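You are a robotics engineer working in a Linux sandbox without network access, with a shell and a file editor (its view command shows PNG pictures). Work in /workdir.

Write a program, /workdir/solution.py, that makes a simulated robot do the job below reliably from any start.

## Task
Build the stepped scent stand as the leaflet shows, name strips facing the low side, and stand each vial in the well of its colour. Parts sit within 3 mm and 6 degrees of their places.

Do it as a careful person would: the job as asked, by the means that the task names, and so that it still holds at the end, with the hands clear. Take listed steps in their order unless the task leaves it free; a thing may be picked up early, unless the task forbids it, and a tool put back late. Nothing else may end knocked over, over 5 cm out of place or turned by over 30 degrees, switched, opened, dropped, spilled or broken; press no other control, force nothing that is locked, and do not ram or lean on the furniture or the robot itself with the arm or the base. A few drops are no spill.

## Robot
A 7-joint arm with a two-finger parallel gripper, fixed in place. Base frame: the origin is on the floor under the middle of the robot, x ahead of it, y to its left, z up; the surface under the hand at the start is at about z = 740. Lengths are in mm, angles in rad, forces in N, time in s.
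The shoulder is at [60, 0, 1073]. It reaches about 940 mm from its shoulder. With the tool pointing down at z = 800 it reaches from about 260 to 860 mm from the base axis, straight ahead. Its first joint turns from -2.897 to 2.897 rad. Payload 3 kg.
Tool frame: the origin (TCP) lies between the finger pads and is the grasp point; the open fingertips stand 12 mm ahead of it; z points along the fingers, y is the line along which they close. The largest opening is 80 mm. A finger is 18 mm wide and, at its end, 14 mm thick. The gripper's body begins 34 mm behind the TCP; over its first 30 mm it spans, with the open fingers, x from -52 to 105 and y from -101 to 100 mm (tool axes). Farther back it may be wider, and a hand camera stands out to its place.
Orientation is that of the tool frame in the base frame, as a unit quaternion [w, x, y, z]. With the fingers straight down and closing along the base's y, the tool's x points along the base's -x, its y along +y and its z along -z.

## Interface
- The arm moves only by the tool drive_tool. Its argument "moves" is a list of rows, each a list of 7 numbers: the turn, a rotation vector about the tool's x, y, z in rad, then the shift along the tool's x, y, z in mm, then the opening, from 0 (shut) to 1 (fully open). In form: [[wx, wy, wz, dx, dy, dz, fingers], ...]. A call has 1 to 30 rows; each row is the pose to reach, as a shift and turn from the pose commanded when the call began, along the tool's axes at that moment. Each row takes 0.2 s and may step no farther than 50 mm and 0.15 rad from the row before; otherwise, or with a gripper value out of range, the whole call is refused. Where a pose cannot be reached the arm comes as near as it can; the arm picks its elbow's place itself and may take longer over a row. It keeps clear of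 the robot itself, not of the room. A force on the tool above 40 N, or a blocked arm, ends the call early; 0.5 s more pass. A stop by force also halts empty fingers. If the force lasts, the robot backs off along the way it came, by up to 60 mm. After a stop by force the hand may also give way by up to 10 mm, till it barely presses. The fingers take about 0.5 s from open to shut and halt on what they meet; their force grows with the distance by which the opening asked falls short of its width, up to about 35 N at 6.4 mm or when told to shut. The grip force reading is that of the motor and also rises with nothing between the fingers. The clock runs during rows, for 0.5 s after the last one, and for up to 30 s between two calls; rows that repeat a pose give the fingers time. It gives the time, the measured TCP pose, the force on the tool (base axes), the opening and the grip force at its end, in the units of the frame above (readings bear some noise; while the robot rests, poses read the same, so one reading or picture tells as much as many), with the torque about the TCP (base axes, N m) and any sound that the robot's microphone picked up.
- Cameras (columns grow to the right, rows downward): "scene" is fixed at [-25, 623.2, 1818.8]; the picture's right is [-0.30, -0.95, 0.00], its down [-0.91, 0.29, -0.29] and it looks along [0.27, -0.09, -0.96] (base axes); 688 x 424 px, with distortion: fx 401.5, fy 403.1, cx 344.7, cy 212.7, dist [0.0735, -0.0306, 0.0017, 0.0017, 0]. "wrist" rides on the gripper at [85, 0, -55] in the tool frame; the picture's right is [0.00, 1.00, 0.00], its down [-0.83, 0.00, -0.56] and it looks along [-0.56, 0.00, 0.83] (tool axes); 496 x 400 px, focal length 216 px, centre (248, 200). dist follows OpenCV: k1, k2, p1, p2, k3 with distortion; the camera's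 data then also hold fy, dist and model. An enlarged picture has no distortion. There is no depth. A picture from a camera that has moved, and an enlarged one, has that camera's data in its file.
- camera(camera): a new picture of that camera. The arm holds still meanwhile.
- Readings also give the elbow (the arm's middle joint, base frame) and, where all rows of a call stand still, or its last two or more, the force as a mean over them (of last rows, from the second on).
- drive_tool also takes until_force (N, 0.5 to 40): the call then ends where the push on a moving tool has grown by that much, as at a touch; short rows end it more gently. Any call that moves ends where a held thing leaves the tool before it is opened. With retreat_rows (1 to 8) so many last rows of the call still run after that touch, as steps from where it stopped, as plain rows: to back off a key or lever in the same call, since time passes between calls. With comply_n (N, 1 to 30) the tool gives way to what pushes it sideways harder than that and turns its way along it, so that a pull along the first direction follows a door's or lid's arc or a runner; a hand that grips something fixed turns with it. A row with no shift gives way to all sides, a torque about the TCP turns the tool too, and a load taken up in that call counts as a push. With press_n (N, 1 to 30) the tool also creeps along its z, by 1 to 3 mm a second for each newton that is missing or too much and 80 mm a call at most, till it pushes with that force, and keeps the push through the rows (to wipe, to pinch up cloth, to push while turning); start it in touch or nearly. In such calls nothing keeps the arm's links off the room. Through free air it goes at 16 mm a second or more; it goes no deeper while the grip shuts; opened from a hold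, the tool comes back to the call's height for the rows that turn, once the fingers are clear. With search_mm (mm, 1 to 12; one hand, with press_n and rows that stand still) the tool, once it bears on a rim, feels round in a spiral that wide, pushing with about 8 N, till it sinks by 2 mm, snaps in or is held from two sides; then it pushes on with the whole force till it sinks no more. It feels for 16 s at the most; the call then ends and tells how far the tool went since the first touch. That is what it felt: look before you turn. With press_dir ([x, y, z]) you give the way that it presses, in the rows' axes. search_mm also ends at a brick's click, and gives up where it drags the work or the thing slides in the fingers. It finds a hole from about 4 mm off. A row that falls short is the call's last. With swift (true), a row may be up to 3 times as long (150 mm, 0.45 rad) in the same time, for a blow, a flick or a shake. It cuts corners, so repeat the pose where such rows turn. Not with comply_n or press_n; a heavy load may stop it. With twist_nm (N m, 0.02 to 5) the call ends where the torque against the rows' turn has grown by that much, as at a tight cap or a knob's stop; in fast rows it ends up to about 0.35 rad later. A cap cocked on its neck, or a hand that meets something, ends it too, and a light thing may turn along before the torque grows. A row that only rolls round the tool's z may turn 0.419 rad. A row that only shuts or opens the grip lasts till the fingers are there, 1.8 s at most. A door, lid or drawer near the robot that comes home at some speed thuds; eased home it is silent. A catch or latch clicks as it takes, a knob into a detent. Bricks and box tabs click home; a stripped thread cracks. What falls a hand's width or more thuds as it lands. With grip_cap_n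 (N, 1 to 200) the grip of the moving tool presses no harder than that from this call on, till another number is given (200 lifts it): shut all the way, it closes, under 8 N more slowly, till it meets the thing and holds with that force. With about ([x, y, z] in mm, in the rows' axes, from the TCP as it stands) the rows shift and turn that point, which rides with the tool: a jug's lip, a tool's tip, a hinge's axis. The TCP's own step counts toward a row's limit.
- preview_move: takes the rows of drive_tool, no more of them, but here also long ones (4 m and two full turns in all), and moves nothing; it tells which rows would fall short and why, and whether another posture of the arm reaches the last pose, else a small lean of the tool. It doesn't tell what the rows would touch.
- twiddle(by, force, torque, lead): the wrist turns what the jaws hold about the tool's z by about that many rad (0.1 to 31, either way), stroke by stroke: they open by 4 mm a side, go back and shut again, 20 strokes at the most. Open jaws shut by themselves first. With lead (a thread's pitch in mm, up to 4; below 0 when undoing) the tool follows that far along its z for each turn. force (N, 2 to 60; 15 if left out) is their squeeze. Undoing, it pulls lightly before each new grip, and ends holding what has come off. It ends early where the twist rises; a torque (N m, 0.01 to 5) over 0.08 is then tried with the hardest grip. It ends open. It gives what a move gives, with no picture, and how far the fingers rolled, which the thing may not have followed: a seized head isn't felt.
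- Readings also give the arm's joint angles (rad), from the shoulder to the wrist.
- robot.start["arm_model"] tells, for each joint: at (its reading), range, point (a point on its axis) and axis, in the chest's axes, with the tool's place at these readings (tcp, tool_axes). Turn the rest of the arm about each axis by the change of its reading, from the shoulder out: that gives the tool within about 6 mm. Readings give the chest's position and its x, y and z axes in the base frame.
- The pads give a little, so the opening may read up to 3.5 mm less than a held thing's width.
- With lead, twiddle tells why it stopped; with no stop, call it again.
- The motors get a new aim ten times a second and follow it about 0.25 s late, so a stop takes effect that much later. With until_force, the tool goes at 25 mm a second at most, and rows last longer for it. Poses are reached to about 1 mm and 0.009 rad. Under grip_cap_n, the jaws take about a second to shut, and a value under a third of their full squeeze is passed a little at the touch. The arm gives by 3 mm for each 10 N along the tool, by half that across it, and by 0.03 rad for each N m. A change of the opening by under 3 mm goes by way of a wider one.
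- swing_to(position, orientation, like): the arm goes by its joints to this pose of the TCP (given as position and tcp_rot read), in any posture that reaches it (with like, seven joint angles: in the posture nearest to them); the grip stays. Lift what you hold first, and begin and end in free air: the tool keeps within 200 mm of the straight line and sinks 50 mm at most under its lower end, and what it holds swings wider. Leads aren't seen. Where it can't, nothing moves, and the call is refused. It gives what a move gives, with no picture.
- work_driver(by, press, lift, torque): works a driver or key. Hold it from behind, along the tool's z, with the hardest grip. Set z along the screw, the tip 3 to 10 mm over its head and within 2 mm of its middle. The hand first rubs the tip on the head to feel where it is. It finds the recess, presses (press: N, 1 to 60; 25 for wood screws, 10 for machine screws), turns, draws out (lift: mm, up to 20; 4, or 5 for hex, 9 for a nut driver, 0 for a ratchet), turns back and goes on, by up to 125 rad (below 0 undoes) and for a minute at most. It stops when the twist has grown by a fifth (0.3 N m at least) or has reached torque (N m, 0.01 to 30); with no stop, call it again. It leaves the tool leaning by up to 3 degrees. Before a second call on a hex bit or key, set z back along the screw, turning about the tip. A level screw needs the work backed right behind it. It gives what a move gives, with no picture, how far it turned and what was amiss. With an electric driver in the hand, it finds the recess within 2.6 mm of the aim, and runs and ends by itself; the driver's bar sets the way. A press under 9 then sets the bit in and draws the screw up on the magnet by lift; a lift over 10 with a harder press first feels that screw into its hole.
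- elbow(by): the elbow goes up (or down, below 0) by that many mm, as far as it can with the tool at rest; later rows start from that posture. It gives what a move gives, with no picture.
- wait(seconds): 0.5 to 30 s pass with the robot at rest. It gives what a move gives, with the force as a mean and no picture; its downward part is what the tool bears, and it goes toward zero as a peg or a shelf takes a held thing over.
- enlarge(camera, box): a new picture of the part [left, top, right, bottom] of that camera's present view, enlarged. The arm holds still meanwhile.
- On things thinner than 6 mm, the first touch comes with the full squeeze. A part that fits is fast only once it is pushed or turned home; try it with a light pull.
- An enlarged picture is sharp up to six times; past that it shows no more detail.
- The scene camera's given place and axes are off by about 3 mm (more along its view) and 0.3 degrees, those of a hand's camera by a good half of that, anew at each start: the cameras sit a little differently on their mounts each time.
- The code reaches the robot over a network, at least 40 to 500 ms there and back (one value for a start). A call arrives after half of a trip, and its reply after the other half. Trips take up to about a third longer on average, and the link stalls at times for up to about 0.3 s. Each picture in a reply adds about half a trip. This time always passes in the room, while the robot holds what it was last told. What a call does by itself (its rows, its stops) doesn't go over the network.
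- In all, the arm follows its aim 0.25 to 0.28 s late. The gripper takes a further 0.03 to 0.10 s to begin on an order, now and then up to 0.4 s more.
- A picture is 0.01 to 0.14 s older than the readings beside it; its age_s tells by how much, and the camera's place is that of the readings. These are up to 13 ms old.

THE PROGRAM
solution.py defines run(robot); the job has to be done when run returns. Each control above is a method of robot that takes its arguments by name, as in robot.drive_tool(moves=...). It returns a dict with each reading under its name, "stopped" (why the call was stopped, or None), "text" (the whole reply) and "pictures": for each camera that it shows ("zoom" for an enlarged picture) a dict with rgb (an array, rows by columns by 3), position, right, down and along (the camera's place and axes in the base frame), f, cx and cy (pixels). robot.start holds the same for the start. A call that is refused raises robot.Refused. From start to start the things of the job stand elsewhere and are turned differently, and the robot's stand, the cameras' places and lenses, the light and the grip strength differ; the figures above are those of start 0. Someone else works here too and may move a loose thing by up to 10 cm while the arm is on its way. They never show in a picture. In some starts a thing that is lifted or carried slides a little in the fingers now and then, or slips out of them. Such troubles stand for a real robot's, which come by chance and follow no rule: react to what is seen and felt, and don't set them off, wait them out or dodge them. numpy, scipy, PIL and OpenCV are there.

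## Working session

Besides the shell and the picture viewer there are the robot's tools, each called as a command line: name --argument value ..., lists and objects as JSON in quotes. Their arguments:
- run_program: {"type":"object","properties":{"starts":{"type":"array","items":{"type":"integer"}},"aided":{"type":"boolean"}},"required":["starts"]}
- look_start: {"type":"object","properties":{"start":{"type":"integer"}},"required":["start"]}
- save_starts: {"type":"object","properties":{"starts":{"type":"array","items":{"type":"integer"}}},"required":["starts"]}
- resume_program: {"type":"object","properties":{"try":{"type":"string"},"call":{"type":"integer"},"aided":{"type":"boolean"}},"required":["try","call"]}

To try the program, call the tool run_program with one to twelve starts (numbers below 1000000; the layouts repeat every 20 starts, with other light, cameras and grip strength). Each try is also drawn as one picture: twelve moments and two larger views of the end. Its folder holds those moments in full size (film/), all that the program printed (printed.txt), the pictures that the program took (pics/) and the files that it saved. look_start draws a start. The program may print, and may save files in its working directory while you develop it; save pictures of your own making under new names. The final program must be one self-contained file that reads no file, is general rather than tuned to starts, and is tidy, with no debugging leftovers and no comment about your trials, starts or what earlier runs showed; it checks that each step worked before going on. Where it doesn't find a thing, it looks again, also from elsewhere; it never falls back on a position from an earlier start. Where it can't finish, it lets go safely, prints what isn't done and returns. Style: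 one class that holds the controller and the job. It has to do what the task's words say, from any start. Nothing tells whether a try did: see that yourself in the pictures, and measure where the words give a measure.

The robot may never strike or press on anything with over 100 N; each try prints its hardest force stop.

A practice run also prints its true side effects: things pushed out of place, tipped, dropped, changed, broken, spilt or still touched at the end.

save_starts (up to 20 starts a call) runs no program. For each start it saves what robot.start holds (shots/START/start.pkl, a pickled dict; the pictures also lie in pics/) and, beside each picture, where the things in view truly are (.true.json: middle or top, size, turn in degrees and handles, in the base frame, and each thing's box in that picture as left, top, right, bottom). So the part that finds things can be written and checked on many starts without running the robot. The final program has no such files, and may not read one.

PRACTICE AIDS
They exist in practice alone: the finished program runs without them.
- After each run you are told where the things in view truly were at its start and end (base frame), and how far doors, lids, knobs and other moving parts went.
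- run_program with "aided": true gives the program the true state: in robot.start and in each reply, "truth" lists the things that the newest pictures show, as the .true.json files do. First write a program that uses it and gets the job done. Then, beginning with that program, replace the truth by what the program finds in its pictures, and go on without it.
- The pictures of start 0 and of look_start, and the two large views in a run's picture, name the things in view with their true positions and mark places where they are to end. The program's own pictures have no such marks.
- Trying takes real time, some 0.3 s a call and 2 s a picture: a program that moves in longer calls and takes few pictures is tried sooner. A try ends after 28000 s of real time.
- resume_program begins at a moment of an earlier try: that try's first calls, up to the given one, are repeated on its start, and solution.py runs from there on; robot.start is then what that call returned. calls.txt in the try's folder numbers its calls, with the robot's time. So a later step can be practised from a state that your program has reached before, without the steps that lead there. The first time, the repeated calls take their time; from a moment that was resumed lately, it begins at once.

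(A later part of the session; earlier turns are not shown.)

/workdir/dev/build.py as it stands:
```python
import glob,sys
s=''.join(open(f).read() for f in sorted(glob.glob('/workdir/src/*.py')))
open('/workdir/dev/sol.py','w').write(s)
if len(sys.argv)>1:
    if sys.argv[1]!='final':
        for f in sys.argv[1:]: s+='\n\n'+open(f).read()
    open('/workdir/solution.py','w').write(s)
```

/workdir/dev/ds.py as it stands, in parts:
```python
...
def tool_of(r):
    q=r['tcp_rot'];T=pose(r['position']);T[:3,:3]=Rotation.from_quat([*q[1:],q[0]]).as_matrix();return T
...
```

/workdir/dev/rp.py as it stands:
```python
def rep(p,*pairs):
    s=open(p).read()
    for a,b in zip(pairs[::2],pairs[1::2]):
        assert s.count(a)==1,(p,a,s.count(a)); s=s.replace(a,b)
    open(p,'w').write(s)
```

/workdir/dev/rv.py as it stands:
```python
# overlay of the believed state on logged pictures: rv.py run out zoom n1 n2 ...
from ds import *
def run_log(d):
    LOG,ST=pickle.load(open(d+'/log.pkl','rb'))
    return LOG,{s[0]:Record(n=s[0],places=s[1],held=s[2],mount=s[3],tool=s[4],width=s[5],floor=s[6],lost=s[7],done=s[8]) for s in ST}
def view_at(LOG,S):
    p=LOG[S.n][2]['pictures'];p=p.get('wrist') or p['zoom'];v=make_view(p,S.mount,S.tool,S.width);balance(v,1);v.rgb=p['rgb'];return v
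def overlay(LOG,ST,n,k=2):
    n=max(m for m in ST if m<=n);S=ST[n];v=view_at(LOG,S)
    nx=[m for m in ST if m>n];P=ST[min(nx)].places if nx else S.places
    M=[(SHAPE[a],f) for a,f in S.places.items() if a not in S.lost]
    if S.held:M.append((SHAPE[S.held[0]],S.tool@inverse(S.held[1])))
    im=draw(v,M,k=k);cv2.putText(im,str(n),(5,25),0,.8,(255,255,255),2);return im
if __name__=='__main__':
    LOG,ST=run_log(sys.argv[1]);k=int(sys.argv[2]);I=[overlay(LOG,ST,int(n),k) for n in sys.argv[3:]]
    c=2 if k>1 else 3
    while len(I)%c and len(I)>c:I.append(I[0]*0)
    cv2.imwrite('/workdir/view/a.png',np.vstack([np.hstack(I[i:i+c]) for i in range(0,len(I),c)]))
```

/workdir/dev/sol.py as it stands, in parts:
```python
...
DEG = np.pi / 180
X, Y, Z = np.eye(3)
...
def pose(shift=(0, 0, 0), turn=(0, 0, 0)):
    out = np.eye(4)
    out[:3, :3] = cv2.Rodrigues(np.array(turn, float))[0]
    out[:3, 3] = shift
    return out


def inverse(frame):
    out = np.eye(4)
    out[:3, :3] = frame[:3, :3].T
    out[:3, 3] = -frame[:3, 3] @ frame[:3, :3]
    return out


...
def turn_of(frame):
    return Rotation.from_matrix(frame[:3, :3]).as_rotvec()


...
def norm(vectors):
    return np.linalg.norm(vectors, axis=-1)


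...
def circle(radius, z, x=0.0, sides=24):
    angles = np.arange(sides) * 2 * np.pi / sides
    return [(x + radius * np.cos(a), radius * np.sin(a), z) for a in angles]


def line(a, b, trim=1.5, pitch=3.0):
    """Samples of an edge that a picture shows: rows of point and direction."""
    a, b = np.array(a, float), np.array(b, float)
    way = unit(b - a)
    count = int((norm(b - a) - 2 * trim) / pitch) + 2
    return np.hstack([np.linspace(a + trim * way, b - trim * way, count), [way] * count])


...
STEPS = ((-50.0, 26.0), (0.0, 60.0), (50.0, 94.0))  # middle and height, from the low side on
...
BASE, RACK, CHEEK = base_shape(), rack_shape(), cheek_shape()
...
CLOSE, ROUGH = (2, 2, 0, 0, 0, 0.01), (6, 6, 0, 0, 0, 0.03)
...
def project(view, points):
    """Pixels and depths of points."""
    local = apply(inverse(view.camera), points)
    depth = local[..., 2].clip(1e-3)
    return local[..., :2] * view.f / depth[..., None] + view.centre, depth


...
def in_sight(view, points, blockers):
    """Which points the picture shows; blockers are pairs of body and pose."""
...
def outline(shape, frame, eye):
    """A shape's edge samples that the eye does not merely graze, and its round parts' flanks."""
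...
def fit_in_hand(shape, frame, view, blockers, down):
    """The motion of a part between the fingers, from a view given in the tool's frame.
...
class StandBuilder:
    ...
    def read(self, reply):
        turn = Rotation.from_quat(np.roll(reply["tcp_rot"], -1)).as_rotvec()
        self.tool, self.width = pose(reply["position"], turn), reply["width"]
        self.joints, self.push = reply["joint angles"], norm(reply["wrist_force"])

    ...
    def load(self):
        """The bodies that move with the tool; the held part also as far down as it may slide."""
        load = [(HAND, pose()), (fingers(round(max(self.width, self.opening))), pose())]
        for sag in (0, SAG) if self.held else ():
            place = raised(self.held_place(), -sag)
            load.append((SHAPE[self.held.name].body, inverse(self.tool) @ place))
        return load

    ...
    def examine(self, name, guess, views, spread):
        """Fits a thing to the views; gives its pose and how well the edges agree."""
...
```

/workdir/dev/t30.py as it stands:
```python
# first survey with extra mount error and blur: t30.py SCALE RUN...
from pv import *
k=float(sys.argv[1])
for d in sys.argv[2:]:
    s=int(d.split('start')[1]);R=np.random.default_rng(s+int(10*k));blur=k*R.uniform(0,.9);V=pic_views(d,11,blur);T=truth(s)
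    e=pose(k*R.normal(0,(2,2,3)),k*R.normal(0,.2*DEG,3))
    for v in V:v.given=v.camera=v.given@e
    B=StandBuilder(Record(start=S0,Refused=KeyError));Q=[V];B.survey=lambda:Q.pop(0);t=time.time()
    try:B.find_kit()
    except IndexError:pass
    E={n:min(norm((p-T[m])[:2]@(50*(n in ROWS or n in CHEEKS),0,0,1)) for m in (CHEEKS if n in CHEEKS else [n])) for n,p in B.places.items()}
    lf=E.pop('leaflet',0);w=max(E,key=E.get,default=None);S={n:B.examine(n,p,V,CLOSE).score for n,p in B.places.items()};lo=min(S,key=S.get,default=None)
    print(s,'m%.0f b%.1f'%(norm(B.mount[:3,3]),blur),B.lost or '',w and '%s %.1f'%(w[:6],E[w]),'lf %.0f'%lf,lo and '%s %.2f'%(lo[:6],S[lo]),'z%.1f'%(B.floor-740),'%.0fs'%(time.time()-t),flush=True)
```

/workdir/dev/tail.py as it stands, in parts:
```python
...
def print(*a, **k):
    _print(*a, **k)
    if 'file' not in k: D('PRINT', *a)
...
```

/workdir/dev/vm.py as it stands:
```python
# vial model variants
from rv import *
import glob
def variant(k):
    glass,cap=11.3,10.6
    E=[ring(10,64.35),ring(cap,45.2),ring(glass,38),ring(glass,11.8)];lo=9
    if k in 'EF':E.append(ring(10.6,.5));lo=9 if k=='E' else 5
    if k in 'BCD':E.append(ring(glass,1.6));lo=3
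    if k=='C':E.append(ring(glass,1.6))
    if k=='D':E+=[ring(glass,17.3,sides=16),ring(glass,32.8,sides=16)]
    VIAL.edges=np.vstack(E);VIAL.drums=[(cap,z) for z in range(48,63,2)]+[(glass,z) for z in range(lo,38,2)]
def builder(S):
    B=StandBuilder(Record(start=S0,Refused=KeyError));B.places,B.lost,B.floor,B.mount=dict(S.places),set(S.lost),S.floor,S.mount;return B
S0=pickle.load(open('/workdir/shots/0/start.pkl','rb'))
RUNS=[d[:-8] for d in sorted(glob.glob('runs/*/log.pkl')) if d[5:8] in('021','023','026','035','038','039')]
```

```bash
cd /workdir && cat > dev/t51.py <<'E'
# cheek first attempts: in-hand corrections vs outcome; caches the pictures
from vm import *
import re
out=[]
for d in RUNS+['runs/049_start%d'%s for s in(366,367,369)]:
    LOG,ST=run_log(d);ns=sorted(ST);txt=open(d+'/dbg.txt').read()
    low=[(int(a),float(b),np.array(c.split(),float)) for a,b,c in re.findall(r'(?m)^(\d+) +lowered \S+ over (\S+) \[([^]]*)\]',txt)]
    miss=[int(a) for a in re.findall(r'(?m)^(\d+) PRINT.*not go in',txt)]
    for i in range(3,len(ns)-3):
        A,S,T,U=[ST[m] for m in ns[i:i+4]]
        if A.held or not(S.held and T.held and 'cheek' in S.held[0]) or S.held[0] not in A.places or A.places[S.held[0]][2,2]<.99:continue
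        l=[x for x in low if T.n<x[0]<U.n]
        if not l:continue
        out.append(Record(d=d[5:],name=S.held[0],A=A,S=S,T=T,U=U,over=l[0][1],push=l[0][2],missed=any(T.n<m<=U.n for m in miss),grip=tool_of(LOG[A.n+1][2]),above=tool_of(LOG[l[0][0]-1][2]),down=tool_of(LOG[l[0][0]][2]),
            last=tool_of(LOG[U.n-1][2]),pics={X.n:LOG[X.n] for X in(A,S,T,U)}))
pickle.dump(out,open('dev/cheeks.pkl','wb'))
E
cat > dev/t52.py <<'E'
from vm import *
O=pickle.load(open('dev/cheeks.pkl','rb'));R=[]
for o in O:
    p=builder(o.A).examine(o.name,o.A.places[o.name],[view_at(o.pics,o.A)],CLOSE).pose
    f0=inverse(o.grip)@p;f2=inverse(o.T.held[1]);m=inverse(f0)@f2
    base=o.U.places['base'];loc=lambda t,f:inverse(base)@t@f
    R.append((m[1,3],turn_of(m)[0]/DEG,o.over,o.missed,loc(o.down,f2)[1,3],loc(o.down,f0)[1,3],abs(loc(o.down,f2)[0,3])-92,turn_of(loc(o.down,f2))[2]/DEG,o.d))
bad=[r for r in R if r[2]>6.5];good=np.array([r[:8] for r in R if r[2]<=6.5 and abs(r[1])<3])
print(len(R),'bad',len(bad),'good mean',good.mean(0).round(2),'sd',good.std(0).round(2))
for r in bad:print('len %.1f pitch %.1f over %.1f miss %d | y %.1f y0 %.1f x %.1f yaw %.1f %s'%r)
E
export OMP_NUM_THREADS=1; python3 dev/t51.py && python3 dev/t52.py
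```

```text
99 bad 27 good mean [-0.31 -0.06  5.27  0.   -0.18  0.12 -0.01  0.02] sd [0.49 0.26 0.54 0.   0.41 0.56 0.36 0.11]
len -0.2 pitch 0.1 over 15.4 miss 0 | y 0.0 y0 0.3 x 0.3 yaw -0.1 021_start61
len 0.5 pitch -0.1 over 16.6 miss 0 | y 0.1 y0 -0.5 x 0.3 yaw -0.0 021_start71
len -0.1 pitch -0.5 over 15.8 miss 1 | y -0.2 y0 -0.2 x 0.6 yaw -0.0 021_start74
len -0.2 pitch 0.1 over 15.0 miss 0 | y -0.2 y0 -0.1 x 0.1 yaw 0.2 021_start78
len 0.7 pitch -0.3 over 15.7 miss 0 | y -1.9 y0 -2.6 x -0.6 yaw 0.0 023_start109
len 3.1 pitch 1.1 over 14.1 miss 1 | y 0.2 y0 -2.8 x -0.7 yaw -0.1 023_start116
len -0.7 pitch 0.3 over 16.1 miss 0 | y 0.0 y0 0.7 x -0.5 yaw 0.1 026_start121
len 1.7 pitch 0.9 over 15.2 miss 0 | y -0.1 y0 -1.8 x 0.5 yaw -0.0 026_start126
len -0.1 pitch -0.4 over 13.5 miss 0 | y -0.6 y0 -0.5 x 0.2 yaw -0.0 026_start131
len -0.1 pitch 0.0 over 14.7 miss 0 | y -0.5 y0 -0.4 x 0.0 yaw -0.0 026_start138
len -1.0 pitch 0.2 over 16.3 miss 0 | y -0.6 y0 0.4 x 0.0 yaw -0.0 026_start138
len 2.2 pitch 1.2 over 8.6 miss 1 | y -2.0 y0 -4.1 x -0.2 yaw -0.1 035_start1017
len 0.9 pitch -0.2 over 13.8 miss 1 | y 1.6 y0 0.6 x -0.6 yaw 0.1 035_start1023
len -0.6 pitch -0.0 over 16.2 miss 0 | y -0.5 y0 0.1 x -0.1 yaw 0.2 035_start1051
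len -0.4 pitch 0.2 over 17.1 miss 0 | y -0.3 y0 0.1 x 0.6 yaw -0.4 035_start133
len -0.8 pitch -0.9 over 14.0 miss 0 | y -0.9 y0 -0.1 x -0.1 yaw -0.1 035_start133
len 0.6 pitch -0.4 over 17.3 miss 1 | y 0.3 y0 -0.2 x 0.1 yaw -0.1 038_start1004
len 0.1 pitch 0.2 over 14.9 miss 0 | y -0.6 y0 -0.7 x -0.4 yaw 0.0 038_start1132
len 0.3 pitch 0.2 over 14.1 miss 0 | y 0.1 y0 -0.2 x -0.2 yaw 0.1 038_start201
len 0.8 pitch 0.8 over 14.2 miss 0 | y 0.6 y0 -0.2 x 0.1 yaw 0.0 038_start206
len 0.9 pitch 0.6 over 7.8 miss 1 | y -2.9 y0 -3.7 x -0.2 yaw -0.0 038_start206
len -0.4 pitch -0.1 over 15.1 miss 0 | y -0.9 y0 -0.5 x 0.1 yaw -0.0 038_start211
len 1.9 pitch 1.0 over 13.0 miss 1 | y 0.3 y0 -1.6 x 0.4 yaw -0.1 039_start226
len 1.0 pitch 0.3 over 14.7 miss 1 | y -1.0 y0 -1.9 x 0.2 yaw -0.2 039_start226
len 2.5 pitch 1.4 over 8.0 miss 1 | y -0.8 y0 -3.3 x 0.2 yaw -0.0 049_start366
len 1.6 pitch 0.8 over 13.7 miss 1 | y 0.0 y0 -1.6 x -0.1 yaw 0.2 049_start366
len -0.4 pitch 0.0 over 17.3 miss 1 | y 2.6 y0 3.0 x -2.9 yaw 0.0 049_start369
```

```bash
cd /workdir && cat > dev/t53.py <<'E'
# same in-hand fit on the picture taken before closing, when the cheek stands level in the rack
from vm import *
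O=pickle.load(open('dev/cheeks.pkl','rb'));R=[]
for o in O:
    v=view_at(o.pics,o.A);B=builder(o.A);p=B.examine(o.name,o.A.places[o.name],[v],CLOSE).pose
    m=inverse(inverse(o.grip)@p)@inverse(o.T.held[1])
    if norm(turn_of(m))>.04 or norm((inverse(o.grip)@p@o.T.held[1])[:3,3])>2.5:print('real slide',(inverse(o.grip)@p@o.T.held[1])[:3,3].round(1),round(turn_of(m)[0]/DEG,1),o.over);continue
    back=inverse(o.A.tool);h=Record(**{**vars(v),'camera':back@v.camera});f=f0=back@p
    for _ in range(2):f=fit_in_hand(CHEEK,f,h,[],-back[:3,2])@f
    a=inverse(f0)@f;R.append((m[1,3],turn_of(m)[0]/DEG,a[1,3],turn_of(a)[0]/DEG,o.missed))
R=np.array(R);print(np.corrcoef(R[:,0],R[:,2])[0,1],np.corrcoef(R[:,1],R[:,3])[0,1],R.std(0));print(R[R[:,0]>.75].round(1))
E
OMP_NUM_THREADS=1 python3 dev/t53.py
```

```text
real slide [  0.8  -0.6 -10.5] -0.5 15.8
real slide [ 0.9  0.1 -2.8] -1.7 2.2
real slide [  0.8  -0.6 -12. ] -0.2 13.8
-0.17681299795805475 -0.047264357577792675 [0.77 0.35 0.38 0.27 0.29]
[[ 3.1  1.1 -0.7 -0.5  1. ]
 [ 1.7  0.9 -0.3 -0.2  0. ]
 [ 2.2  1.2 -0.9 -0.5  1. ]
 [ 1.3 -0.2 -0.2 -0.2  0. ]
 [ 0.8  0.8 -0.5 -0.3  0. ]
 [ 0.9  0.6 -0.7 -0.5  1. ]
 [ 1.9  1.  -0.1  0.   1. ]
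 [ 1.   0.3 -0.6 -0.5  1. ]
 [ 2.5  1.4 -0.1 -0.   1. ]
 [ 1.6  0.8 -0.4 -0.3  1. ]]
```

```bash
cd /workdir && cat > dev/t54.py <<'E'
from vm import *
O=pickle.load(open('dev/cheeks.pkl','rb'));T=[]
for o in O:
    if not(o.missed and o.d in('023_start116','035_start1017','049_start366')) or len(T)>=6:continue
    v=view_at(o.pics,o.A);p=builder(o.A).examine(o.name,o.A.places[o.name],[v],CLOSE).pose
    for S,W in((o.A,p),(o.T,o.T.tool@inverse(o.grip)@p)):
        v=view_at(o.pics,S);x0,K=218,2.5
        im=cv2.resize(np.ascontiguousarray(v.rgb[:385,x0:x0+60]),None,fx=K*1.3,fy=K,interpolation=cv2.INTER_CUBIC);im=(255*(im/255.)**.7).astype(np.uint8)
        P,w=outline(CHEEK,W,v.camera[:3,3]);k=in_sight(v,P,[(CHEEK.body,W)])&(abs(w@W[:3,0])>.9)
        for q in project(v,P[k])[0]:cv2.circle(im,tuple(((q-(x0,0)+.5)*(K*1.3,K)).astype(int).tolist()),1,(0,255,0),-1)
        T.append(im)
cv2.imwrite('view/m1.png',np.hstack(T)[...,::-1])
E
python3 dev/t54.py; grep -n "def cheek_shape" -A24 src/c_parts.py
```

```text
72:def cheek_shape():
73-    faces = (-4.5, 4.5)
74-    profile, lumps, skin, edges = [(75, 0), (-75, 0)], [], [], []
75-    for y, z in STEPS:
76-        profile += [(y - 25, z), (y - 9, z), (y - 9, z + 16), (y + 9, z + 16), (y + 9, z),
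77-                    (y + 25, z)]
78-        lumps += [corners(faces, (y - 25, 75), (0, z)),
79-                  corners(faces, (y - 9, y + 9), (z - 2, z + 13))
80-                  + corners(faces, (y - 7, y + 7), [z + 16])]
81-        skin += [(0, y - 17, z), (0, y, z + 16), (0, y + 17, z)]
82-        skin += corners(faces, (y - 15, y + 15), (z - 6, z / 2 + 6))
83-    edges += [loop([(x, y, z) for y, z in profile], trim=3) for x in faces]
84-    crossings = [(75, 0), (-75, 0), (75, STEPS[2][1])]
85-    for y, z in STEPS:
86-        crossings += [(y - 25, z), (y - 7, z + 16), (y + 7, z + 16)]
87-    edges += [line((-4.5, y, z), (4.5, y, z), pitch=1.6) for y, z in crossings]
88-    grasps = [grasp for y, z, cost in ((36, 79, 0), (36, 84, 0.5), (50, 88, 1.5), (0, 62, 1),
89-                                       (0, 52, 1), (-14, 50, 2), (-50, 34, 8))
90-              for grasp in grasps_at((0, y, z), X, -Z, 9, range(-50, 51, 10), cost)]
91-    for grasp in grasps:
92-        grasp.cost += 3 * (grasp.pose[1, 0] > 0)  # from there the camera does not see the steps
93-    grasps += grasps_at((0, 50, 87), Y, -Z, 50, range(-40, 41, 5), 6)
94-    grasps += grasps_at((0, 50, 105), Y, -Z, 18, range(-40, 41, 5), 12)
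95-    grasps += side_grasps((8.5, 50, 86), Y, 50, (45, 50, 55, 60), 8)
96-    for y, z, closing, width in ((50, 86, Y, 50), (-21, 30, Z, 60), (-50, 21, Z, 42)):
```

View /workdir/view/m1.png

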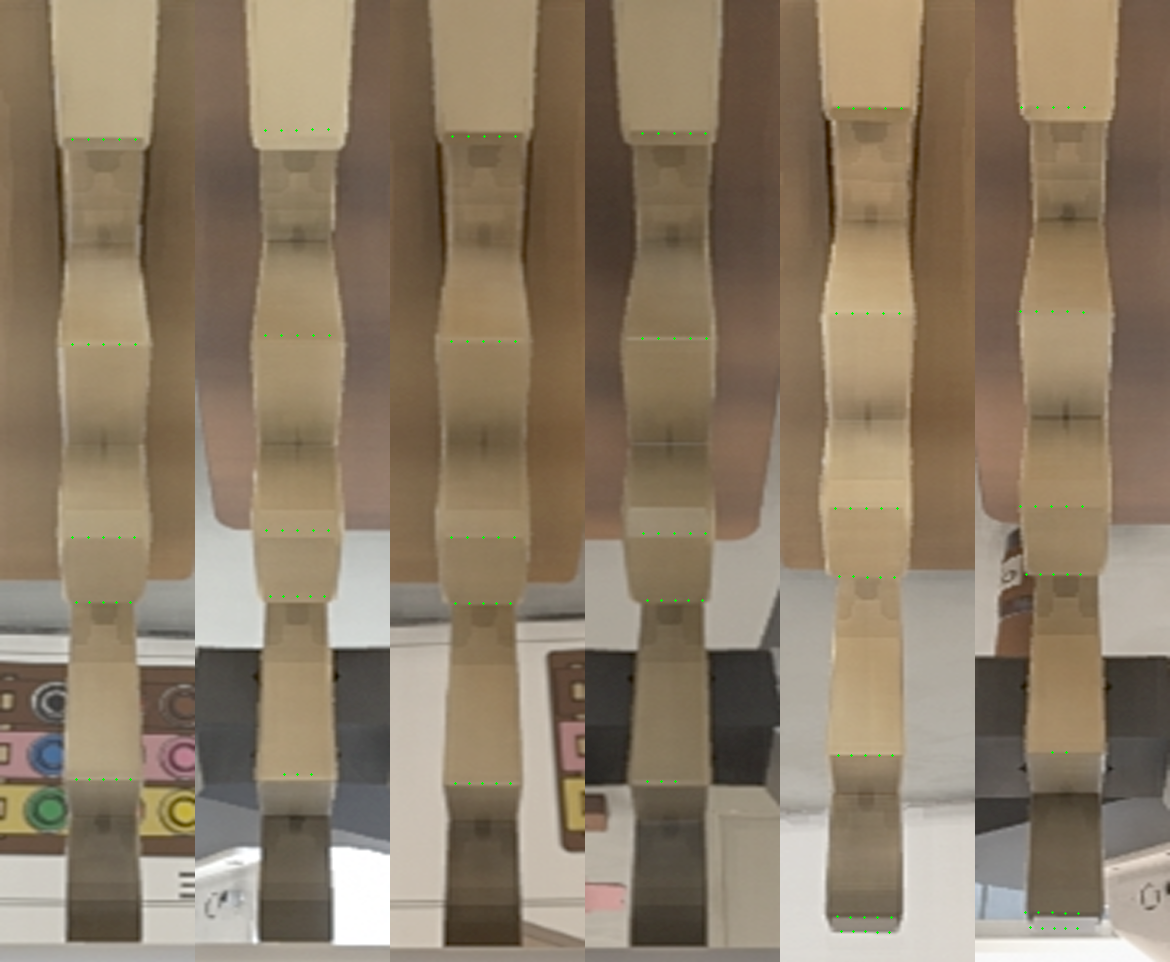

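```bash
cd /workdir && cat > dev/t55.py <<'E'
# cheek model variants: in-hand fit against the pose known from the grasp
from vm import *
O=pickle.load(open('dev/cheeks.pkl','rb'));E0=CHEEK.edges
ex={'A':[],'B':[(9,13)],'C':[(9,13),(25,0)],'D':[(9,13),(-9,13),(25,0),(-9,0)],'E':[(9,14)],'F':[(9,14),(25,0)],'G':[(9,13),(25,0),(-9,0)],'H':[(9,12)]}
C=[]
for o in O:
    p=builder(o.A).examine(o.name,o.A.places[o.name],[view_at(o.pics,o.A)],CLOSE).pose;f0=inverse(o.grip)@p
    if norm((f0@o.T.held[1])[:3,3])>5:continue
    H=[]
    for U in(o.S,o.T):
        v=view_at(o.pics,U);back=inverse(U.tool);H.append((Record(camera=back@v.camera,f=v.f,centre=v.centre,clear=v.clear,slopes=v.slopes),[],-back[:3,2]))
    C.append((f0,H))
del O
for k in sys.argv[1]:
    CHEEK.edges=np.vstack([E0]+[line((-4.5,y+a,z+b),(4.5,y+a,z+b),pitch=1.6) for y,z in STEPS for a,b in ex[k] if y+a<75]);R=np.random.default_rng(0);s=k
    for j in range(2):
        e=[]
        for f0,H in C:
            f=inverse(pose(j*R.uniform(0,12)*H[0][2]*(1,0,1),j*R.uniform(-6,6)*DEG*Y))@f0
            for h in H:f=fit_in_hand(CHEEK,f,*h)@f
            m=inverse(f0)@f;e.append((m[1,3],turn_of(m)[0]/DEG,m[2,3]))
        e=np.array(e);s+=' | med %s sd %s >1:%d >1.5:%d >2.5:%d'%(np.median(e,0).round(2),e.std(0).round(2),*[(abs(e[:,0])>t).sum() for t in(1,1.5,2.5)])
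    print(s,flush=True)
E
export OMP_NUM_THREADS=1; time (timeout 570 python3 dev/t55.py ABCG & timeout 570 python3 dev/t55.py DEFH; wait)
```

```text
A | med [-0.2   0.01  0.29] sd [0.75 0.4  0.46] >1:15 >1.5:6 >2.5:1 | med [-0.17  0.03  0.3 ] sd [0.97 0.53 0.58] >1:24 >1.5:11 >2.5:3
D | med [-0.19  0.05  0.4 ] sd [0.52 0.23 0.41] >1:9 >1.5:1 >2.5:0 | med [-0.17  0.05  0.38] sd [0.64 0.38 0.44] >1:11 >1.5:3 >2.5:0
B | med [-0.26  0.01  0.39] sd [0.58 0.27 0.38] >1:10 >1.5:1 >2.5:1 | med [-0.27  0.01  0.41] sd [0.87 0.58 0.46] >1:16 >1.5:5 >2.5:3
E | med [-0.23  0.01  0.38] sd [0.61 0.33 0.42] >1:11 >1.5:2 >2.5:0 | med [-0.22  0.02  0.38] sd [0.95 0.63 0.48] >1:19 >1.5:11 >2.5:3
C | med [-0.24  0.04  0.4 ] sd [0.51 0.18 0.37] >1:7 >1.5:1 >2.5:0 | med [-0.23  0.04  0.38] sd [0.61 0.33 0.41] >1:12 >1.5:4 >2.5:0
F | med [-0.23  0.04  0.4 ] sd [0.56 0.22 0.37] >1:8 >1.5:3 >2.5:0 | med [-0.24  0.05  0.39] sd [0.69 0.33 0.4 ] >1:11 >1.5:4 >2.5:1
real	9m30.052s
user	18m28.671s
sys	0m15.377s
```

```bash
cd /workdir && export OMP_NUM_THREADS=1; python3 - <<'E'
import sys;sys.path.insert(0,'dev')
from rp import rep
rep('src/c_parts.py',"crossings = [(75, 0), (-75, 0), (75, STEPS[2][1])]","crossings = [(75, 0), (-75, 0)]",
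"[(y - 25, z), (y - 7, z + 16), (y + 7, z + 16)]","[(y - 25, z), (y - 7, z + 16), (y + 7, z + 16), (y + 9, z + 13), (y + 25, z)]")
E
python3 dev/build.py; (python3 dev/t30.py 0.5 runs/046_start34[1579] > /tmp/a.txt 2>&1 & python3 dev/t30.py 0.5 runs/047_start35[2789] > /tmp/b.txt 2>&1; wait); cat /tmp/a.txt /tmp/b.txt; python3 dev/build.py final && awk 'length>100' solution.py; python3 -c "import solution; print('ok')" && cp solution.py dev/keep/final7.py; diff dev/keep/final6.py solution.py
```

```text
341 m2 b0.1  rack 1.3 lf 3 second 0.44 z-0.1 36s
345 m1 b0.4  rack 1.5 lf 4 second 0.47 z-0.5 38s
347 m4 b0.1  rack 1.3 lf 4 second 0.40 z-0.7 38s
349 m6 b0.3  heart  1.2 lf 11 second 0.44 z-0.2 41s
352 m2 b0.1  second 1.5 lf 9 second 0.47 z-0.4 36s
357 m4 b0.1  yellow 1.5 lf 5 green  0.46 z-0.1 35s
358 m1 b0.4  red vi 1.1 lf 5 second 0.49 z-0.5 35s
359 m3 b0.0  heart  1.0 lf 9 brown  0.39 z-0.2 40s
ok
328c328
<     crossings = [(75, 0), (-75, 0), (75, STEPS[2][1])]
---
>     crossings = [(75, 0), (-75, 0)]
330c330
<         crossings += [(y - 25, z), (y - 7, z + 16), (y + 7, z + 16)]
---
>         crossings += [(y - 25, z), (y - 7, z + 16), (y + 7, z + 16), (y + 9, z + 13), (y + 25, z)]
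```

run_program --starts '[386,387,388,389,372,373,376,377,381,384]'

```text
start 386: the program ran to its end; ended at 739 s after 448 calls; force stops 0; side effects: none; picture: runs/050_start386/film.png
truly, at the start (base frame, mm): slotted base middle [472.0, 501.0, 751.0], turned -45.0 degrees; stepped cheek middle [674.0, 448.0, 799.0], turned -61.0 degrees; stepped cheek middle [705.0, 392.0, 799.0], turned -61.0 degrees; base note shelf middle [278.0, 712.0, 748.0], turned 38.0 degrees; brown scent vial middle [314.0, 485.0, 772.0], turned -132.0 degrees; red scent vial middle [601.0, 630.0, 772.0], turned 136.0 degrees; black scent vial middle [755.0, 332.0, 772.0], turned 10.0 degrees; heart note shelf middle [164.0, 739.0, 748.0], turned -148.0 degrees; pink scent vial middle [391.0, 336.0, 772.0], turned -168.0 degrees; purple scent vial middle [527.0, 314.0, 772.0], turned 108.0 degrees; blue scent vial middle [584.0, 229.0, 772.0], turned -92.0 degrees; top note shelf middle [328.0, 614.0, 748.0], turned -151.0 degrees; yellow scent vial middle [574.0, 125.0, 772.0], turned -25.0 degrees; orange scent vial middle [648.0, 178.0, 772.0], turned 7.0 degrees; green scent vial middle [636.0, 567.0, 772.0], turned -103.0 degrees; cheek rack middle [689.0, 420.0, 749.0], turned -61.0 degrees
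truly, at the end (base frame, mm): slotted base middle [472.0, 501.0, 751.0], turned -45.0 degrees; stepped cheek middle [538.0, 436.0, 805.0], turned 135.0 degrees; stepped cheek middle [408.0, 566.0, 805.0], turned 135.0 degrees; base note shelf middle [508.0, 536.0, 784.0], turned 135.0 degrees; brown scent vial middle [545.0, 499.0, 813.0], turned -42.0 degrees; red scent vial middle [509.0, 535.0, 813.0], turned -43.0 degrees; black scent vial middle [471.0, 573.0, 813.0], turned -155.0 degrees; heart note shelf middle [473.0, 501.0, 818.0], turned 135.0 degrees; pink scent vial middle [510.0, 465.0, 847.0], turned -168.0 degrees; purple scent vial middle [473.0, 502.0, 847.0], turned 78.0 degrees; blue scent vial middle [437.0, 538.0, 847.0], turned -77.0 degrees; top note shelf middle [438.0, 466.0, 852.0], turned 135.0 degrees; yellow scent vial middle [475.0, 430.0, 881.0], turned 6.0 degrees; orange scent vial middle [438.0, 466.0, 881.0], turned 36.0 degrees; green scent vial middle [401.0, 503.0, 881.0], turned -88.0 degrees; leaflet middle [663.0, 753.0, 873.0], turned -47.0 degrees
truly, parts that move: gift box right front ear turns from 90 (shut) to 0 (open) degrees: 0 at the start, 0 to 0 on the way, 0 at the end
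The stand is built and filled.

start 387: the program ran to its end; ended at 699 s after 395 calls; force stops 0; side effects: none; picture: runs/050_start387/film.png
truly, at the start (base frame, mm): slotted base middle [474.0, 317.0, 751.0], turned 36.0 degrees; stepped cheek middle [759.0, 247.0, 799.0], turned -36.0 degrees; stepped cheek middle [811.0, 209.0, 799.0], turned -36.0 degrees; base note shelf middle [351.0, 537.0, 748.0], turned 45.0 degrees; brown scent vial middle [683.0, 114.0, 772.0], turned -68.0 degrees; red scent vial middle [747.0, 80.0, 772.0], turned -35.0 degrees; black scent vial middle [590.0, 26.0, 772.0], turned 59.0 degrees; heart note shelf middle [272.0, 617.0, 748.0], turned -156.0 degrees; pink scent vial middle [664.0, 299.0, 772.0], turned 171.0 degrees; purple scent vial middle [551.0, 481.0, 772.0], turned 109.0 degrees; blue scent vial middle [709.0, 4.0, 772.0], turned 127.0 degrees; top note shelf middle [401.0, 458.0, 748.0], turned 43.0 degrees; yellow scent vial middle [587.0, 216.0, 772.0], turned 103.0 degrees; orange scent vial middle [898.0, 181.0, 772.0], turned 105.0 degrees; green scent vial middle [655.0, 442.0, 772.0], turned -60.0 degrees; votive middle [98.0, 677.0, 754.0], turned -45.0 degrees
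truly, at the end (base frame, mm): slotted base middle [475.0, 317.0, 751.0], turned 36.0 degrees; stepped cheek middle [400.0, 263.0, 805.0], turned 36.0 degrees; stepped cheek middle [549.0, 371.0, 805.0], turned 36.0 degrees; base note shelf middle [503.0, 276.0, 784.0], turned 36.0 degrees; brown scent vial middle [461.0, 247.0, 813.0], turned 28.0 degrees; red scent vial middle [503.0, 277.0, 813.0], turned 91.0 degrees; black scent vial middle [545.0, 307.0, 813.0], turned 20.0 degrees; heart note shelf middle [474.0, 317.0, 818.0], turned 36.0 degrees; pink scent vial middle [433.0, 287.0, 847.0], turned 87.0 degrees; purple scent vial middle [474.0, 318.0, 847.0], turned -65.0 degrees; blue scent vial middle [517.0, 348.0, 847.0], turned 72.0 degrees; top note shelf middle [445.0, 358.0, 852.0], turned 36.0 degrees; yellow scent vial middle [404.0, 328.0, 881.0], turned 124.0 degrees; orange scent vial middle [446.0, 358.0, 881.0], turned -69.0 degrees; green scent vial middle [488.0, 388.0, 881.0], turned -69.0 degrees
The stand is built and filled.

start 388: the program ran to its end; ended at 742 s after 396 calls; force stops 0; side effects: none; picture: runs/050_start388/film.png
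truly, at the start (base frame, mm): slotted base middle [577.0, 390.0, 751.0], turned 53.0 degrees; stepped cheek middle [749.0, 270.0, 799.0], turned -31.0 degrees; stepped cheek middle [804.0, 237.0, 799.0], turned -31.0 degrees; base note shelf middle [358.0, 547.0, 748.0], turned 54.0 degrees; brown scent vial middle [525.0, 206.0, 772.0], turned 86.0 degrees; red scent vial middle [668.0, -28.0, 772.0], turned 103.0 degrees; black scent vial middle [338.0, 303.0, 772.0], turned -93.0 degrees; heart note shelf middle [240.0, 662.0, 748.0], turned -146.0 degrees; pink scent vial middle [450.0, 290.0, 772.0], turned -169.0 degrees; purple scent vial middle [694.0, 14.0, 772.0], turned -22.0 degrees; blue scent vial middle [392.0, 282.0, 772.0], turned 145.0 degrees; top note shelf middle [441.0, 507.0, 748.0], turned 49.0 degrees; yellow scent vial middle [443.0, 234.0, 772.0], turned 44.0 degrees; orange scent vial middle [615.0, 174.0, 772.0], turned -60.0 degrees; green scent vial middle [346.0, 395.0, 772.0], turned -113.0 degrees
truly, at the end (base frame, mm): slotted base middle [577.0, 390.0, 751.0], turned 53.0 degrees; stepped cheek middle [522.0, 317.0, 805.0], turned 53.0 degrees; stepped cheek middle [633.0, 464.0, 805.0], turned 53.0 degrees; base note shelf middle [617.0, 360.0, 784.0], turned 53.0 degrees; brown scent vial middle [585.0, 319.0, 813.0], turned 80.0 degrees; red scent vial middle [616.0, 360.0, 813.0], turned 82.0 degrees; black scent vial middle [647.0, 402.0, 813.0], turned -175.0 degrees; heart note shelf middle [578.0, 390.0, 818.0], turned 53.0 degrees; pink scent vial middle [547.0, 349.0, 847.0], turned -101.0 degrees; purple scent vial middle [578.0, 390.0, 847.0], turned -59.0 degrees; blue scent vial middle [609.0, 432.0,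 847.0], turned 64.0 degrees; top note shelf middle [538.0, 420.0, 852.0], turned 53.0 degrees; yellow scent vial middle [507.0, 379.0, 881.0], turned 52.0 degrees; orange scent vial middle [538.0, 421.0, 881.0], turned -37.0 degrees; green scent vial middle [569.0, 462.0, 881.0], turned -120.0 degrees; leaflet middle [745.0, 648.0, 873.0], turned -46.0 degrees
The stand is built and filled.

start 389: the program ran to its end; ended at 865 s after 360 calls; force stops 0; side effects: none; picture: runs/050_start389/film.png
truly, at the start (base frame, mm): slotted base middle [710.0, 393.0, 751.0], turned 44.0 degrees; stepped cheek middle [799.0, 270.0, 799.0], turned -35.0 degrees; stepped cheek middle [852.0, 233.0, 799.0], turned -35.0 degrees; base note shelf middle [481.0, 561.0, 748.0], turned 57.0 degrees; brown scent vial middle [703.0, 129.0, 772.0], turned -171.0 degrees; red scent vial middle [843.0, 78.0, 772.0], turned -59.0 degrees; black scent vial middle [633.0, 143.0, 772.0], turned 120.0 degrees; heart note shelf middle [395.0, 679.0, 748.0], turned -112.0 degrees; pink scent vial middle [575.0, 188.0, 772.0], turned 10.0 degrees; purple scent vial middle [922.0, 163.0, 772.0], turned 116.0 degrees; blue scent vial middle [716.0, 60.0, 772.0], turned 37.0 degrees; top note shelf middle [573.0, 504.0, 748.0], turned -136.0 degrees; yellow scent vial middle [542.0, 347.0, 772.0], turned 164.0 degrees; orange scent vial middle [767.0, 103.0, 772.0], turned -4.0 degrees; green scent vial middle [584.0, 245.0, 772.0], turned 23.0 degrees
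truly, at the end (base frame, mm): slotted base middle [710.0, 393.0, 751.0], turned 44.0 degrees; stepped cheek middle [799.0, 270.0, 799.0], turned -35.0 degrees; stepped cheek middle [683.0, 366.0, 766.0], turned -59.0 degrees; base note shelf middle [481.0, 561.0, 748.0], turned 57.0 degrees; brown scent vial middle [703.0, 129.0, 772.0], turned -171.0 degrees; red scent vial middle [843.0, 78.0, 772.0], turned -59.0 degrees; black scent vial middle [633.0, 143.0, 772.0], turned 120.0 degrees; heart note shelf middle [395.0, 679.0, 748.0], turned -112.0 degrees; purple scent vial middle [922.0, 163.0, 772.0], turned 116.0 degrees; blue scent vial middle [716.0, 60.0, 772.0], turned 37.0 degrees; top note shelf middle [549.0, 502.0, 748.0], turned 46.0 degrees; orange scent vial middle [767.0, 103.0, 772.0], turned -4.0 degrees; cheek rack middle [825.0, 251.0, 749.0], turned -35.0 degrees; leaflet middle [814.0, 662.0, 873.0], turned -43.0 degrees
truly, parts that move: gift box right lid wing turns from 90 (shut) to 0 (open) degrees: 0 at the start, 0 to 0 on the way, 0 at the end; gift box right front ear turns from 90 (shut) to 0 (open) degrees: 0 at the start, 0 to 0 on the way, 0 at the end
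At the second cheek: the second cheek slipped out.
At the second cheek: not found: second cheek.
At the second cheek: not found: second cheek.
At the second cheek: not seen where it was: first cheek.
At the second cheek: the hand has no room to set the second cheek down.
At the second cheek: the hand has no room to set the second cheek down.
At the second cheek: the second cheek does not go in.
At the second cheek: the hand has no room to set the second cheek down.
At the second cheek: the hand has no room to set the second cheek down.
At the second cheek: the hand has no room to set the second cheek down.
Not done: second cheek, first cheek, base note shelf, heart note shelf, top note shelf, green vial, orange vial, yellow vial, blue vial, purple vial, pink vial, black vial, red vial, brown vial.

start 372: the program ran to its end; ended at 738 s after 449 calls; force stops 0; side effects: none; picture: runs/050_start372/film.png
truly, at the start (base frame, mm): slotted base middle [402.0, 570.0, 751.0], turned 87.0 degrees; stepped cheek middle [582.0, 662.0, 799.0], turned 1.0 degrees; stepped cheek middle [646.0, 663.0, 799.0], turned 1.0 degrees; base note shelf middle [174.0, 544.0, 748.0], turned -97.0 degrees; brown scent vial middle [648.0, 421.0, 772.0], turned 85.0 degrees; red scent vial middle [654.0, 475.0, 772.0], turned -20.0 degrees; black scent vial middle [527.0, 464.0, 772.0], turned 96.0 degrees; heart note shelf middle [-4.0, 505.0, 748.0], turned 76.0 degrees; pink scent vial middle [520.0, 768.0, 772.0], turned 159.0 degrees; purple scent vial middle [384.0, 725.0, 772.0], turned 169.0 degrees; blue scent vial middle [640.0, 523.0, 772.0], turned -121.0 degrees; top note shelf middle [260.0, 565.0, 748.0], turned -94.0 degrees; yellow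 scent vial middle [426.0, 402.0, 772.0], turned -70.0 degrees; orange scent vial middle [764.0, 441.0, 772.0], turned -11.0 degrees; green scent vial middle [331.0, 420.0, 772.0], turned 17.0 degrees
truly, at the end (base frame, mm): slotted base middle [402.0, 570.0, 751.0], turned 87.0 degrees; stepped cheek middle [397.0, 478.0, 805.0], turned -93.0 degrees; stepped cheek middle [407.0, 662.0, 805.0], turned -93.0 degrees; base note shelf middle [352.0, 573.0, 784.0], turned -93.0 degrees; brown scent vial middle [356.0, 625.0, 813.0], turned 52.0 degrees; red scent vial middle [353.0, 573.0, 813.0], turned -67.0 degrees; black scent vial middle [349.0, 522.0, 813.0], turned -28.0 degrees; heart note shelf middle [402.0, 571.0, 818.0], turned -93.0 degrees; pink scent vial middle [404.0, 623.0, 847.0], turned -175.0 degrees; purple scent vial middle [402.0, 571.0, 847.0], turned -104.0 degrees; blue scent vial middle [399.0, 519.0, 847.0], turned -4.0 degrees; top note shelf middle [452.0, 568.0, 852.0], turned -93.0 degrees; yellow scent vial middle [455.0, 620.0, 881.0], turned -103.0 degrees; orange scent vial middle [452.0, 568.0, 881.0], turned 14.0 degrees; green scent vial middle [450.0, 516.0, 881.0], turned 74.0 degrees; leaflet middle [329.0, 920.0, 873.0], turned -2.0 degrees
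The stand is built and filled.

start 373: the program ran to its end; ended at 778 s after 399 calls; force stops 0; side effects: none; picture: runs/050_start373/film.png
truly, at the start (base frame, mm): slotted base middle [655.0, 245.0, 751.0], turned -97.0 degrees; stepped cheek middle [734.0, 34.0, 799.0], turned -83.0 degrees; stepped cheek middle [742.0, -30.0, 799.0], turned -83.0 degrees; base note shelf middle [650.0, 510.0, 748.0], turned 9.0 degrees; brown scent vial middle [635.0, -95.0, 772.0], turned -118.0 degrees; red scent vial middle [614.0, 32.0, 772.0], turned -166.0 degrees; black scent vial middle [480.0, 258.0, 772.0], turned 164.0 degrees; heart note shelf middle [621.0, 603.0, 748.0], turned -2.0 degrees; pink scent vial middle [517.0, 315.0, 772.0], turned 83.0 degrees; purple scent vial middle [482.0, 117.0, 772.0], turned 155.0 degrees; blue scent vial middle [549.0, 1.0, 772.0], turned 6.0 degrees; top note shelf middle [604.0, 415.0, 748.0], turned 0.0 degrees; yellow scent vial middle [830.0, 120.0, 772.0], turned 0.0 degrees; orange scent vial middle [571.0, -84.0, 772.0], turned 46.0 degrees; green scent vial middle [495.0, 24.0, 772.0], turned 65.0 degrees
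truly, at the end (base frame, mm): slotted base middle [655.0, 245.0, 751.0], turned -97.0 degrees; stepped cheek middle [644.0, 154.0, 805.0], turned -97.0 degrees; stepped cheek middle [666.0, 336.0, 805.0], turned -97.0 degrees; base note shelf middle [606.0, 251.0, 784.0], turned -97.0 degrees; brown scent vial middle [613.0, 303.0, 813.0], turned 85.0 degrees; red scent vial middle [606.0, 251.0, 813.0], turned 49.0 degrees; black scent vial middle [600.0, 199.0, 813.0], turned -39.0 degrees; heart note shelf middle [655.0, 245.0, 818.0], turned -97.0 degrees; pink scent vial middle [661.0, 297.0, 847.0], turned -134.0 degrees; purple scent vial middle [655.0, 246.0, 847.0], turned -47.0 degrees; blue scent vial middle [648.0, 194.0, 847.0], turned -176.0 degrees; top note shelf middle [705.0, 239.0, 852.0], turned -97.0 degrees; yellow scent vial middle [711.0, 291.0, 881.0], turned 10.0 degrees; orange scent vial middle [705.0, 239.0, 881.0], turned 84.0 degrees; green scent vial middle [699.0, 187.0, 881.0], turned 88.0 degrees; leaflet middle [951.0, 369.0, 873.0], turned -92.0 degrees
The stand is built and filled.

start 376: the program ran to its end; ended at 787 s after 397 calls; force stops 0; side effects: none; picture: runs/050_start376/film.png
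truly, at the start (base frame, mm): slotted base middle [582.0, 394.0, 751.0], turned -47.0 degrees; stepped cheek middle [764.0, 341.0, 799.0], turned -41.0 degrees; stepped cheek middle [812.0, 299.0, 799.0], turned -41.0 degrees; base note shelf middle [345.0, 572.0, 748.0], turned 23.0 degrees; brown scent vial middle [851.0, 219.0, 772.0], turned -57.0 degrees; red scent vial middle [615.0, 137.0, 772.0], turned -6.0 degrees; black scent vial middle [664.0, 216.0, 772.0], turned -143.0 degrees; heart note shelf middle [250.0, 695.0, 748.0], turned 54.0 degrees; pink scent vial middle [717.0, 191.0, 772.0], turned -99.0 degrees; purple scent vial middle [685.0, 484.0, 772.0], turned -59.0 degrees; blue scent vial middle [443.0, 220.0, 772.0], turned -164.0 degrees; top note shelf middle [461.0, 526.0, 748.0], turned 49.0 degrees; yellow scent vial middle [673.0, 107.0, 772.0], turned 143.0 degrees; orange scent vial middle [741.0, 65.0, 772.0], turned 165.0 degrees; green scent vial middle [890.0, 242.0, 772.0], turned -129.0 degrees
truly, at the end (base frame, mm): slotted base middle [582.0, 394.0, 751.0], turned -47.0 degrees; stepped cheek middle [519.0, 461.0, 805.0], turned 133.0 degrees; stepped cheek middle [645.0, 327.0, 805.0], turned 133.0 degrees; base note shelf middle [618.0, 428.0, 784.0], turned 133.0 degrees; brown scent vial middle [654.0, 390.0, 813.0], turned 121.0 degrees; red scent vial middle [618.0, 428.0, 813.0], turned 36.0 degrees; black scent vial middle [582.0, 466.0, 813.0], turned -85.0 degrees; heart note shelf middle [583.0, 394.0, 818.0], turned 133.0 degrees; pink scent vial middle [619.0, 357.0, 847.0], turned -70.0 degrees; purple scent vial middle [583.0, 394.0, 847.0], turned -16.0 degrees; blue scent vial middle [547.0, 432.0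, 847.0], turned -151.0 degrees; top note shelf middle [546.0, 360.0, 852.0], turned 133.0 degrees; yellow scent vial middle [582.0, 323.0, 881.0], turned 156.0 degrees; orange scent vial middle [546.0, 360.0, 881.0], turned -151.0 degrees; green scent vial middle [510.0, 398.0, 881.0], turned 65.0 degrees; cheek rack middle [788.0, 320.0, 749.0], turned -41.0 degrees
The stand is built and filled.

start 377: the program ran to its end; ended at 797 s after 471 calls; force stops 0; side effects: none; picture: runs/050_start377/film.png
truly, at the start (base frame, mm): slotted base middle [549.0, 210.0, 751.0], turned 49.0 degrees; stepped cheek middle [791.0, 232.0, 799.0], turned -51.0 degrees; stepped cheek middle [831.0, 183.0, 799.0], turned -51.0 degrees; base note shelf middle [266.0, 539.0, 748.0], turned -132.0 degrees; brown scent vial middle [746.0, 30.0, 772.0], turned -157.0 degrees; red scent vial middle [810.0, 59.0, 772.0], turned 116.0 degrees; black scent vial middle [925.0, 150.0, 772.0], turned -34.0 degrees; heart note shelf middle [384.0, 402.0, 748.0], turned -17.0 degrees; pink scent vial middle [670.0, 117.0, 772.0], turned 177.0 degrees; purple scent vial middle [588.0, 416.0, 772.0], turned 82.0 degrees; blue scent vial middle [668.0, 27.0, 772.0], turned -101.0 degrees; top note shelf middle [687.0, 428.0, 748.0], turned 137.0 degrees; yellow scent vial middle [655.0, 335.0, 772.0], turned 175.0 degrees; orange scent vial middle [818.0, -5.0, 772.0], turned -84.0 degrees; green scent vial middle [898.0, 105.0, 772.0], turned -78.0 degrees; votive middle [168.0, 607.0, 754.0], turned -45.0 degrees
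truly, at the end (base frame, mm): slotted base middle [549.0, 210.0, 751.0], turned 49.0 degrees; stepped cheek middle [488.0, 141.0, 805.0], turned 49.0 degrees; stepped cheek middle [609.0, 280.0, 805.0], turned 49.0 degrees; base note shelf middle [586.0, 178.0, 784.0], turned 49.0 degrees; brown scent vial middle [552.0, 140.0, 813.0], turned -18.0 degrees; red scent vial middle [586.0, 179.0, 813.0], turned -105.0 degrees; black scent vial middle [621.0, 217.0, 813.0], turned 134.0 degrees; heart note shelf middle [550.0, 210.0, 818.0], turned 49.0 degrees; pink scent vial middle [516.0, 171.0, 847.0], turned 121.0 degrees; purple scent vial middle [550.0, 210.0, 847.0], turned -5.0 degrees; blue scent vial middle [584.0, 249.0, 847.0], turned -142.0 degrees; top note shelf middle [512.0, 243.0, 852.0], turned 49.0 degrees; yellow scent vial middle [478.0, 204.0, 881.0], turned 134.0 degrees; orange scent vial middle [512.0, 244.0, 881.0], turned -50.0 degrees; green scent vial middle [546.0, 283.0, 881.0], turned 136.0 degrees; cheek rack middle [811.0, 207.0, 749.0], turned -51.0 degrees
At the base note shelf: the base note shelf slipped out.
At the base note shelf: the base note shelf slipped out.
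The stand is built and filled.

start 381: the program ran to its end; ended at 769 s after 441 calls; force stops 0; side effects: none; picture: runs/050_start381/film.png
truly, at the start (base frame, mm): slotted base middle [638.0, 276.0, 751.0], turned -49.0 degrees; stepped cheek middle [840.0, 160.0, 799.0], turned -29.0 degrees; stepped cheek middle [896.0, 129.0, 799.0], turned -29.0 degrees; base note shelf middle [429.0, 444.0, 748.0], turned 41.0 degrees; brown scent vial middle [748.0, -44.0, 772.0], turned 59.0 degrees; red scent vial middle [510.0, 156.0, 772.0], turned -129.0 degrees; black scent vial middle [804.0, -77.0, 772.0], turned -29.0 degrees; heart note shelf middle [357.0, 567.0, 748.0], turned -142.0 degrees; pink scent vial middle [747.0, 22.0, 772.0], turned 117.0 degrees; purple scent vial middle [687.0, 5.0, 772.0], turned 40.0 degrees; blue scent vial middle [831.0, -26.0, 772.0], turned -5.0 degrees; top note shelf middle [482.0, 375.0, 748.0], turned 39.0 degrees; yellow scent vial middle [802.0, 314.0, 772.0], turned 107.0 degrees; orange scent vial middle [615.0, 75.0, 772.0], turned -82.0 degrees; green scent vial middle [448.0, 213.0, 772.0], turned 162.0 degrees
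truly, at the end (base frame, mm): slotted base middle [638.0, 276.0, 751.0], turned -50.0 degrees; stepped cheek middle [578.0, 346.0, 805.0], turned 130.0 degrees; stepped cheek middle [697.0, 206.0, 805.0], turned 130.0 degrees; base note shelf middle [676.0, 308.0, 784.0], turned 130.0 degrees; brown scent vial middle [710.0, 269.0, 813.0], turned 66.0 degrees; red scent vial middle [676.0, 308.0, 813.0], turned -10.0 degrees; black scent vial middle [642.0, 347.0, 813.0], turned -169.0 degrees; heart note shelf middle [638.0, 276.0, 818.0], turned 130.0 degrees; pink scent vial middle [672.0, 237.0, 847.0], turned 157.0 degrees; purple scent vial middle [638.0, 276.0, 847.0], turned 81.0 degrees; blue scent vial middle [605.0, 316.0, 847.0], turned 35.0 degrees; top note shelf middle [600.0, 244.0, 852.0], turned 130.0 degrees; yellow scent vial middle [635.0, 205.0, 881.0], turned 133.0 degrees; orange scent vial middle [601.0, 244.0, 881.0], turned -86.0 degrees; green scent vial middle [567.0, 284.0, 881.0], turned 157.0 degrees; cheek rack middle [868.0, 145.0, 749.0], turned -29.0 degrees
At the second cheek: the second cheek does not go in.
At the base note shelf: the base note shelf slipped out.
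The stand is built and filled.

start 384: the program ran to its end; ended at 813 s after 419 calls; force stops 0; side effects: none; picture: runs/050_start384/film.png
truly, at the start (base frame, mm): slotted base middle [259.0, 484.0, 751.0], turned -51.0 degrees; stepped cheek middle [417.0, 349.0, 799.0], turned -45.0 degrees; stepped cheek middle [462.0, 303.0, 799.0], turned -45.0 degrees; base note shelf middle [148.0, 761.0, 748.0], turned 46.0 degrees; brown scent vial middle [203.0, 299.0, 772.0], turned -162.0 degrees; red scent vial middle [278.0, 275.0, 772.0], turned 104.0 degrees; black scent vial middle [126.0, 405.0, 772.0], turned 141.0 degrees; heart note shelf middle [29.0, 778.0, 748.0], turned 65.0 degrees; pink scent vial middle [546.0, 293.0, 772.0], turned -165.0 degrees; purple scent vial middle [376.0, 554.0, 772.0], turned -47.0 degrees; blue scent vial middle [342.0, 223.0, 772.0], turned -101.0 degrees; top note shelf middle [123.0, 618.0, 748.0], turned 47.0 degrees; yellow scent vial middle [477.0, 243.0, 772.0], turned 155.0 degrees; orange scent vial middle [255.0, 228.0, 772.0], turned 6.0 degrees; green scent vial middle [157.0, 359.0, 772.0], turned 149.0 degrees; cheek rack middle [439.0, 326.0, 749.0], turned -45.0 degrees
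truly, at the end (base frame, mm): slotted base middle [259.0, 484.0, 751.0], turned -51.0 degrees; stepped cheek middle [317.0, 412.0, 805.0], turned 129.0 degrees; stepped cheek middle [202.0, 555.0, 805.0], turned 129.0 degrees; base note shelf middle [298.0, 515.0, 784.0], turned 129.0 degrees; brown scent vial middle [331.0, 474.0, 813.0], turned 132.0 degrees; red scent vial middle [298.0, 514.0, 813.0], turned 173.0 degrees; black scent vial middle [266.0, 555.0, 813.0], turned -15.0 degrees; heart note shelf middle [259.0, 484.0, 818.0], turned 129.0 degrees; pink scent vial middle [293.0, 444.0, 847.0], turned -156.0 degrees; purple scent vial middle [259.0, 485.0, 847.0], turned -68.0 degrees; blue scent vial middle [227.0, 525.0, 847.0], turned 102.0 degrees; top note shelf middle [220.0, 453.0, 852.0], turned 129.0 degrees; yellow scent vial middle [252.0, 413.0, 881.0], turned -166.0 degrees; orange scent vial middle [220.0, 453.0, 881.0], turned 30.0 degrees; green scent vial middle [187.0, 494.0, 881.0], turned 158.0 degrees; leaflet middle [489.0, 645.0, 873.0], turned -41.0 degrees
truly, parts that move: gift box right back ear turns from 90 (shut) to 0 (open) degrees: 0 at the start, 0 to 0 on the way, 0 at the end
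At the first cheek: the first cheek does not go in.
The stand is built and filled.
```

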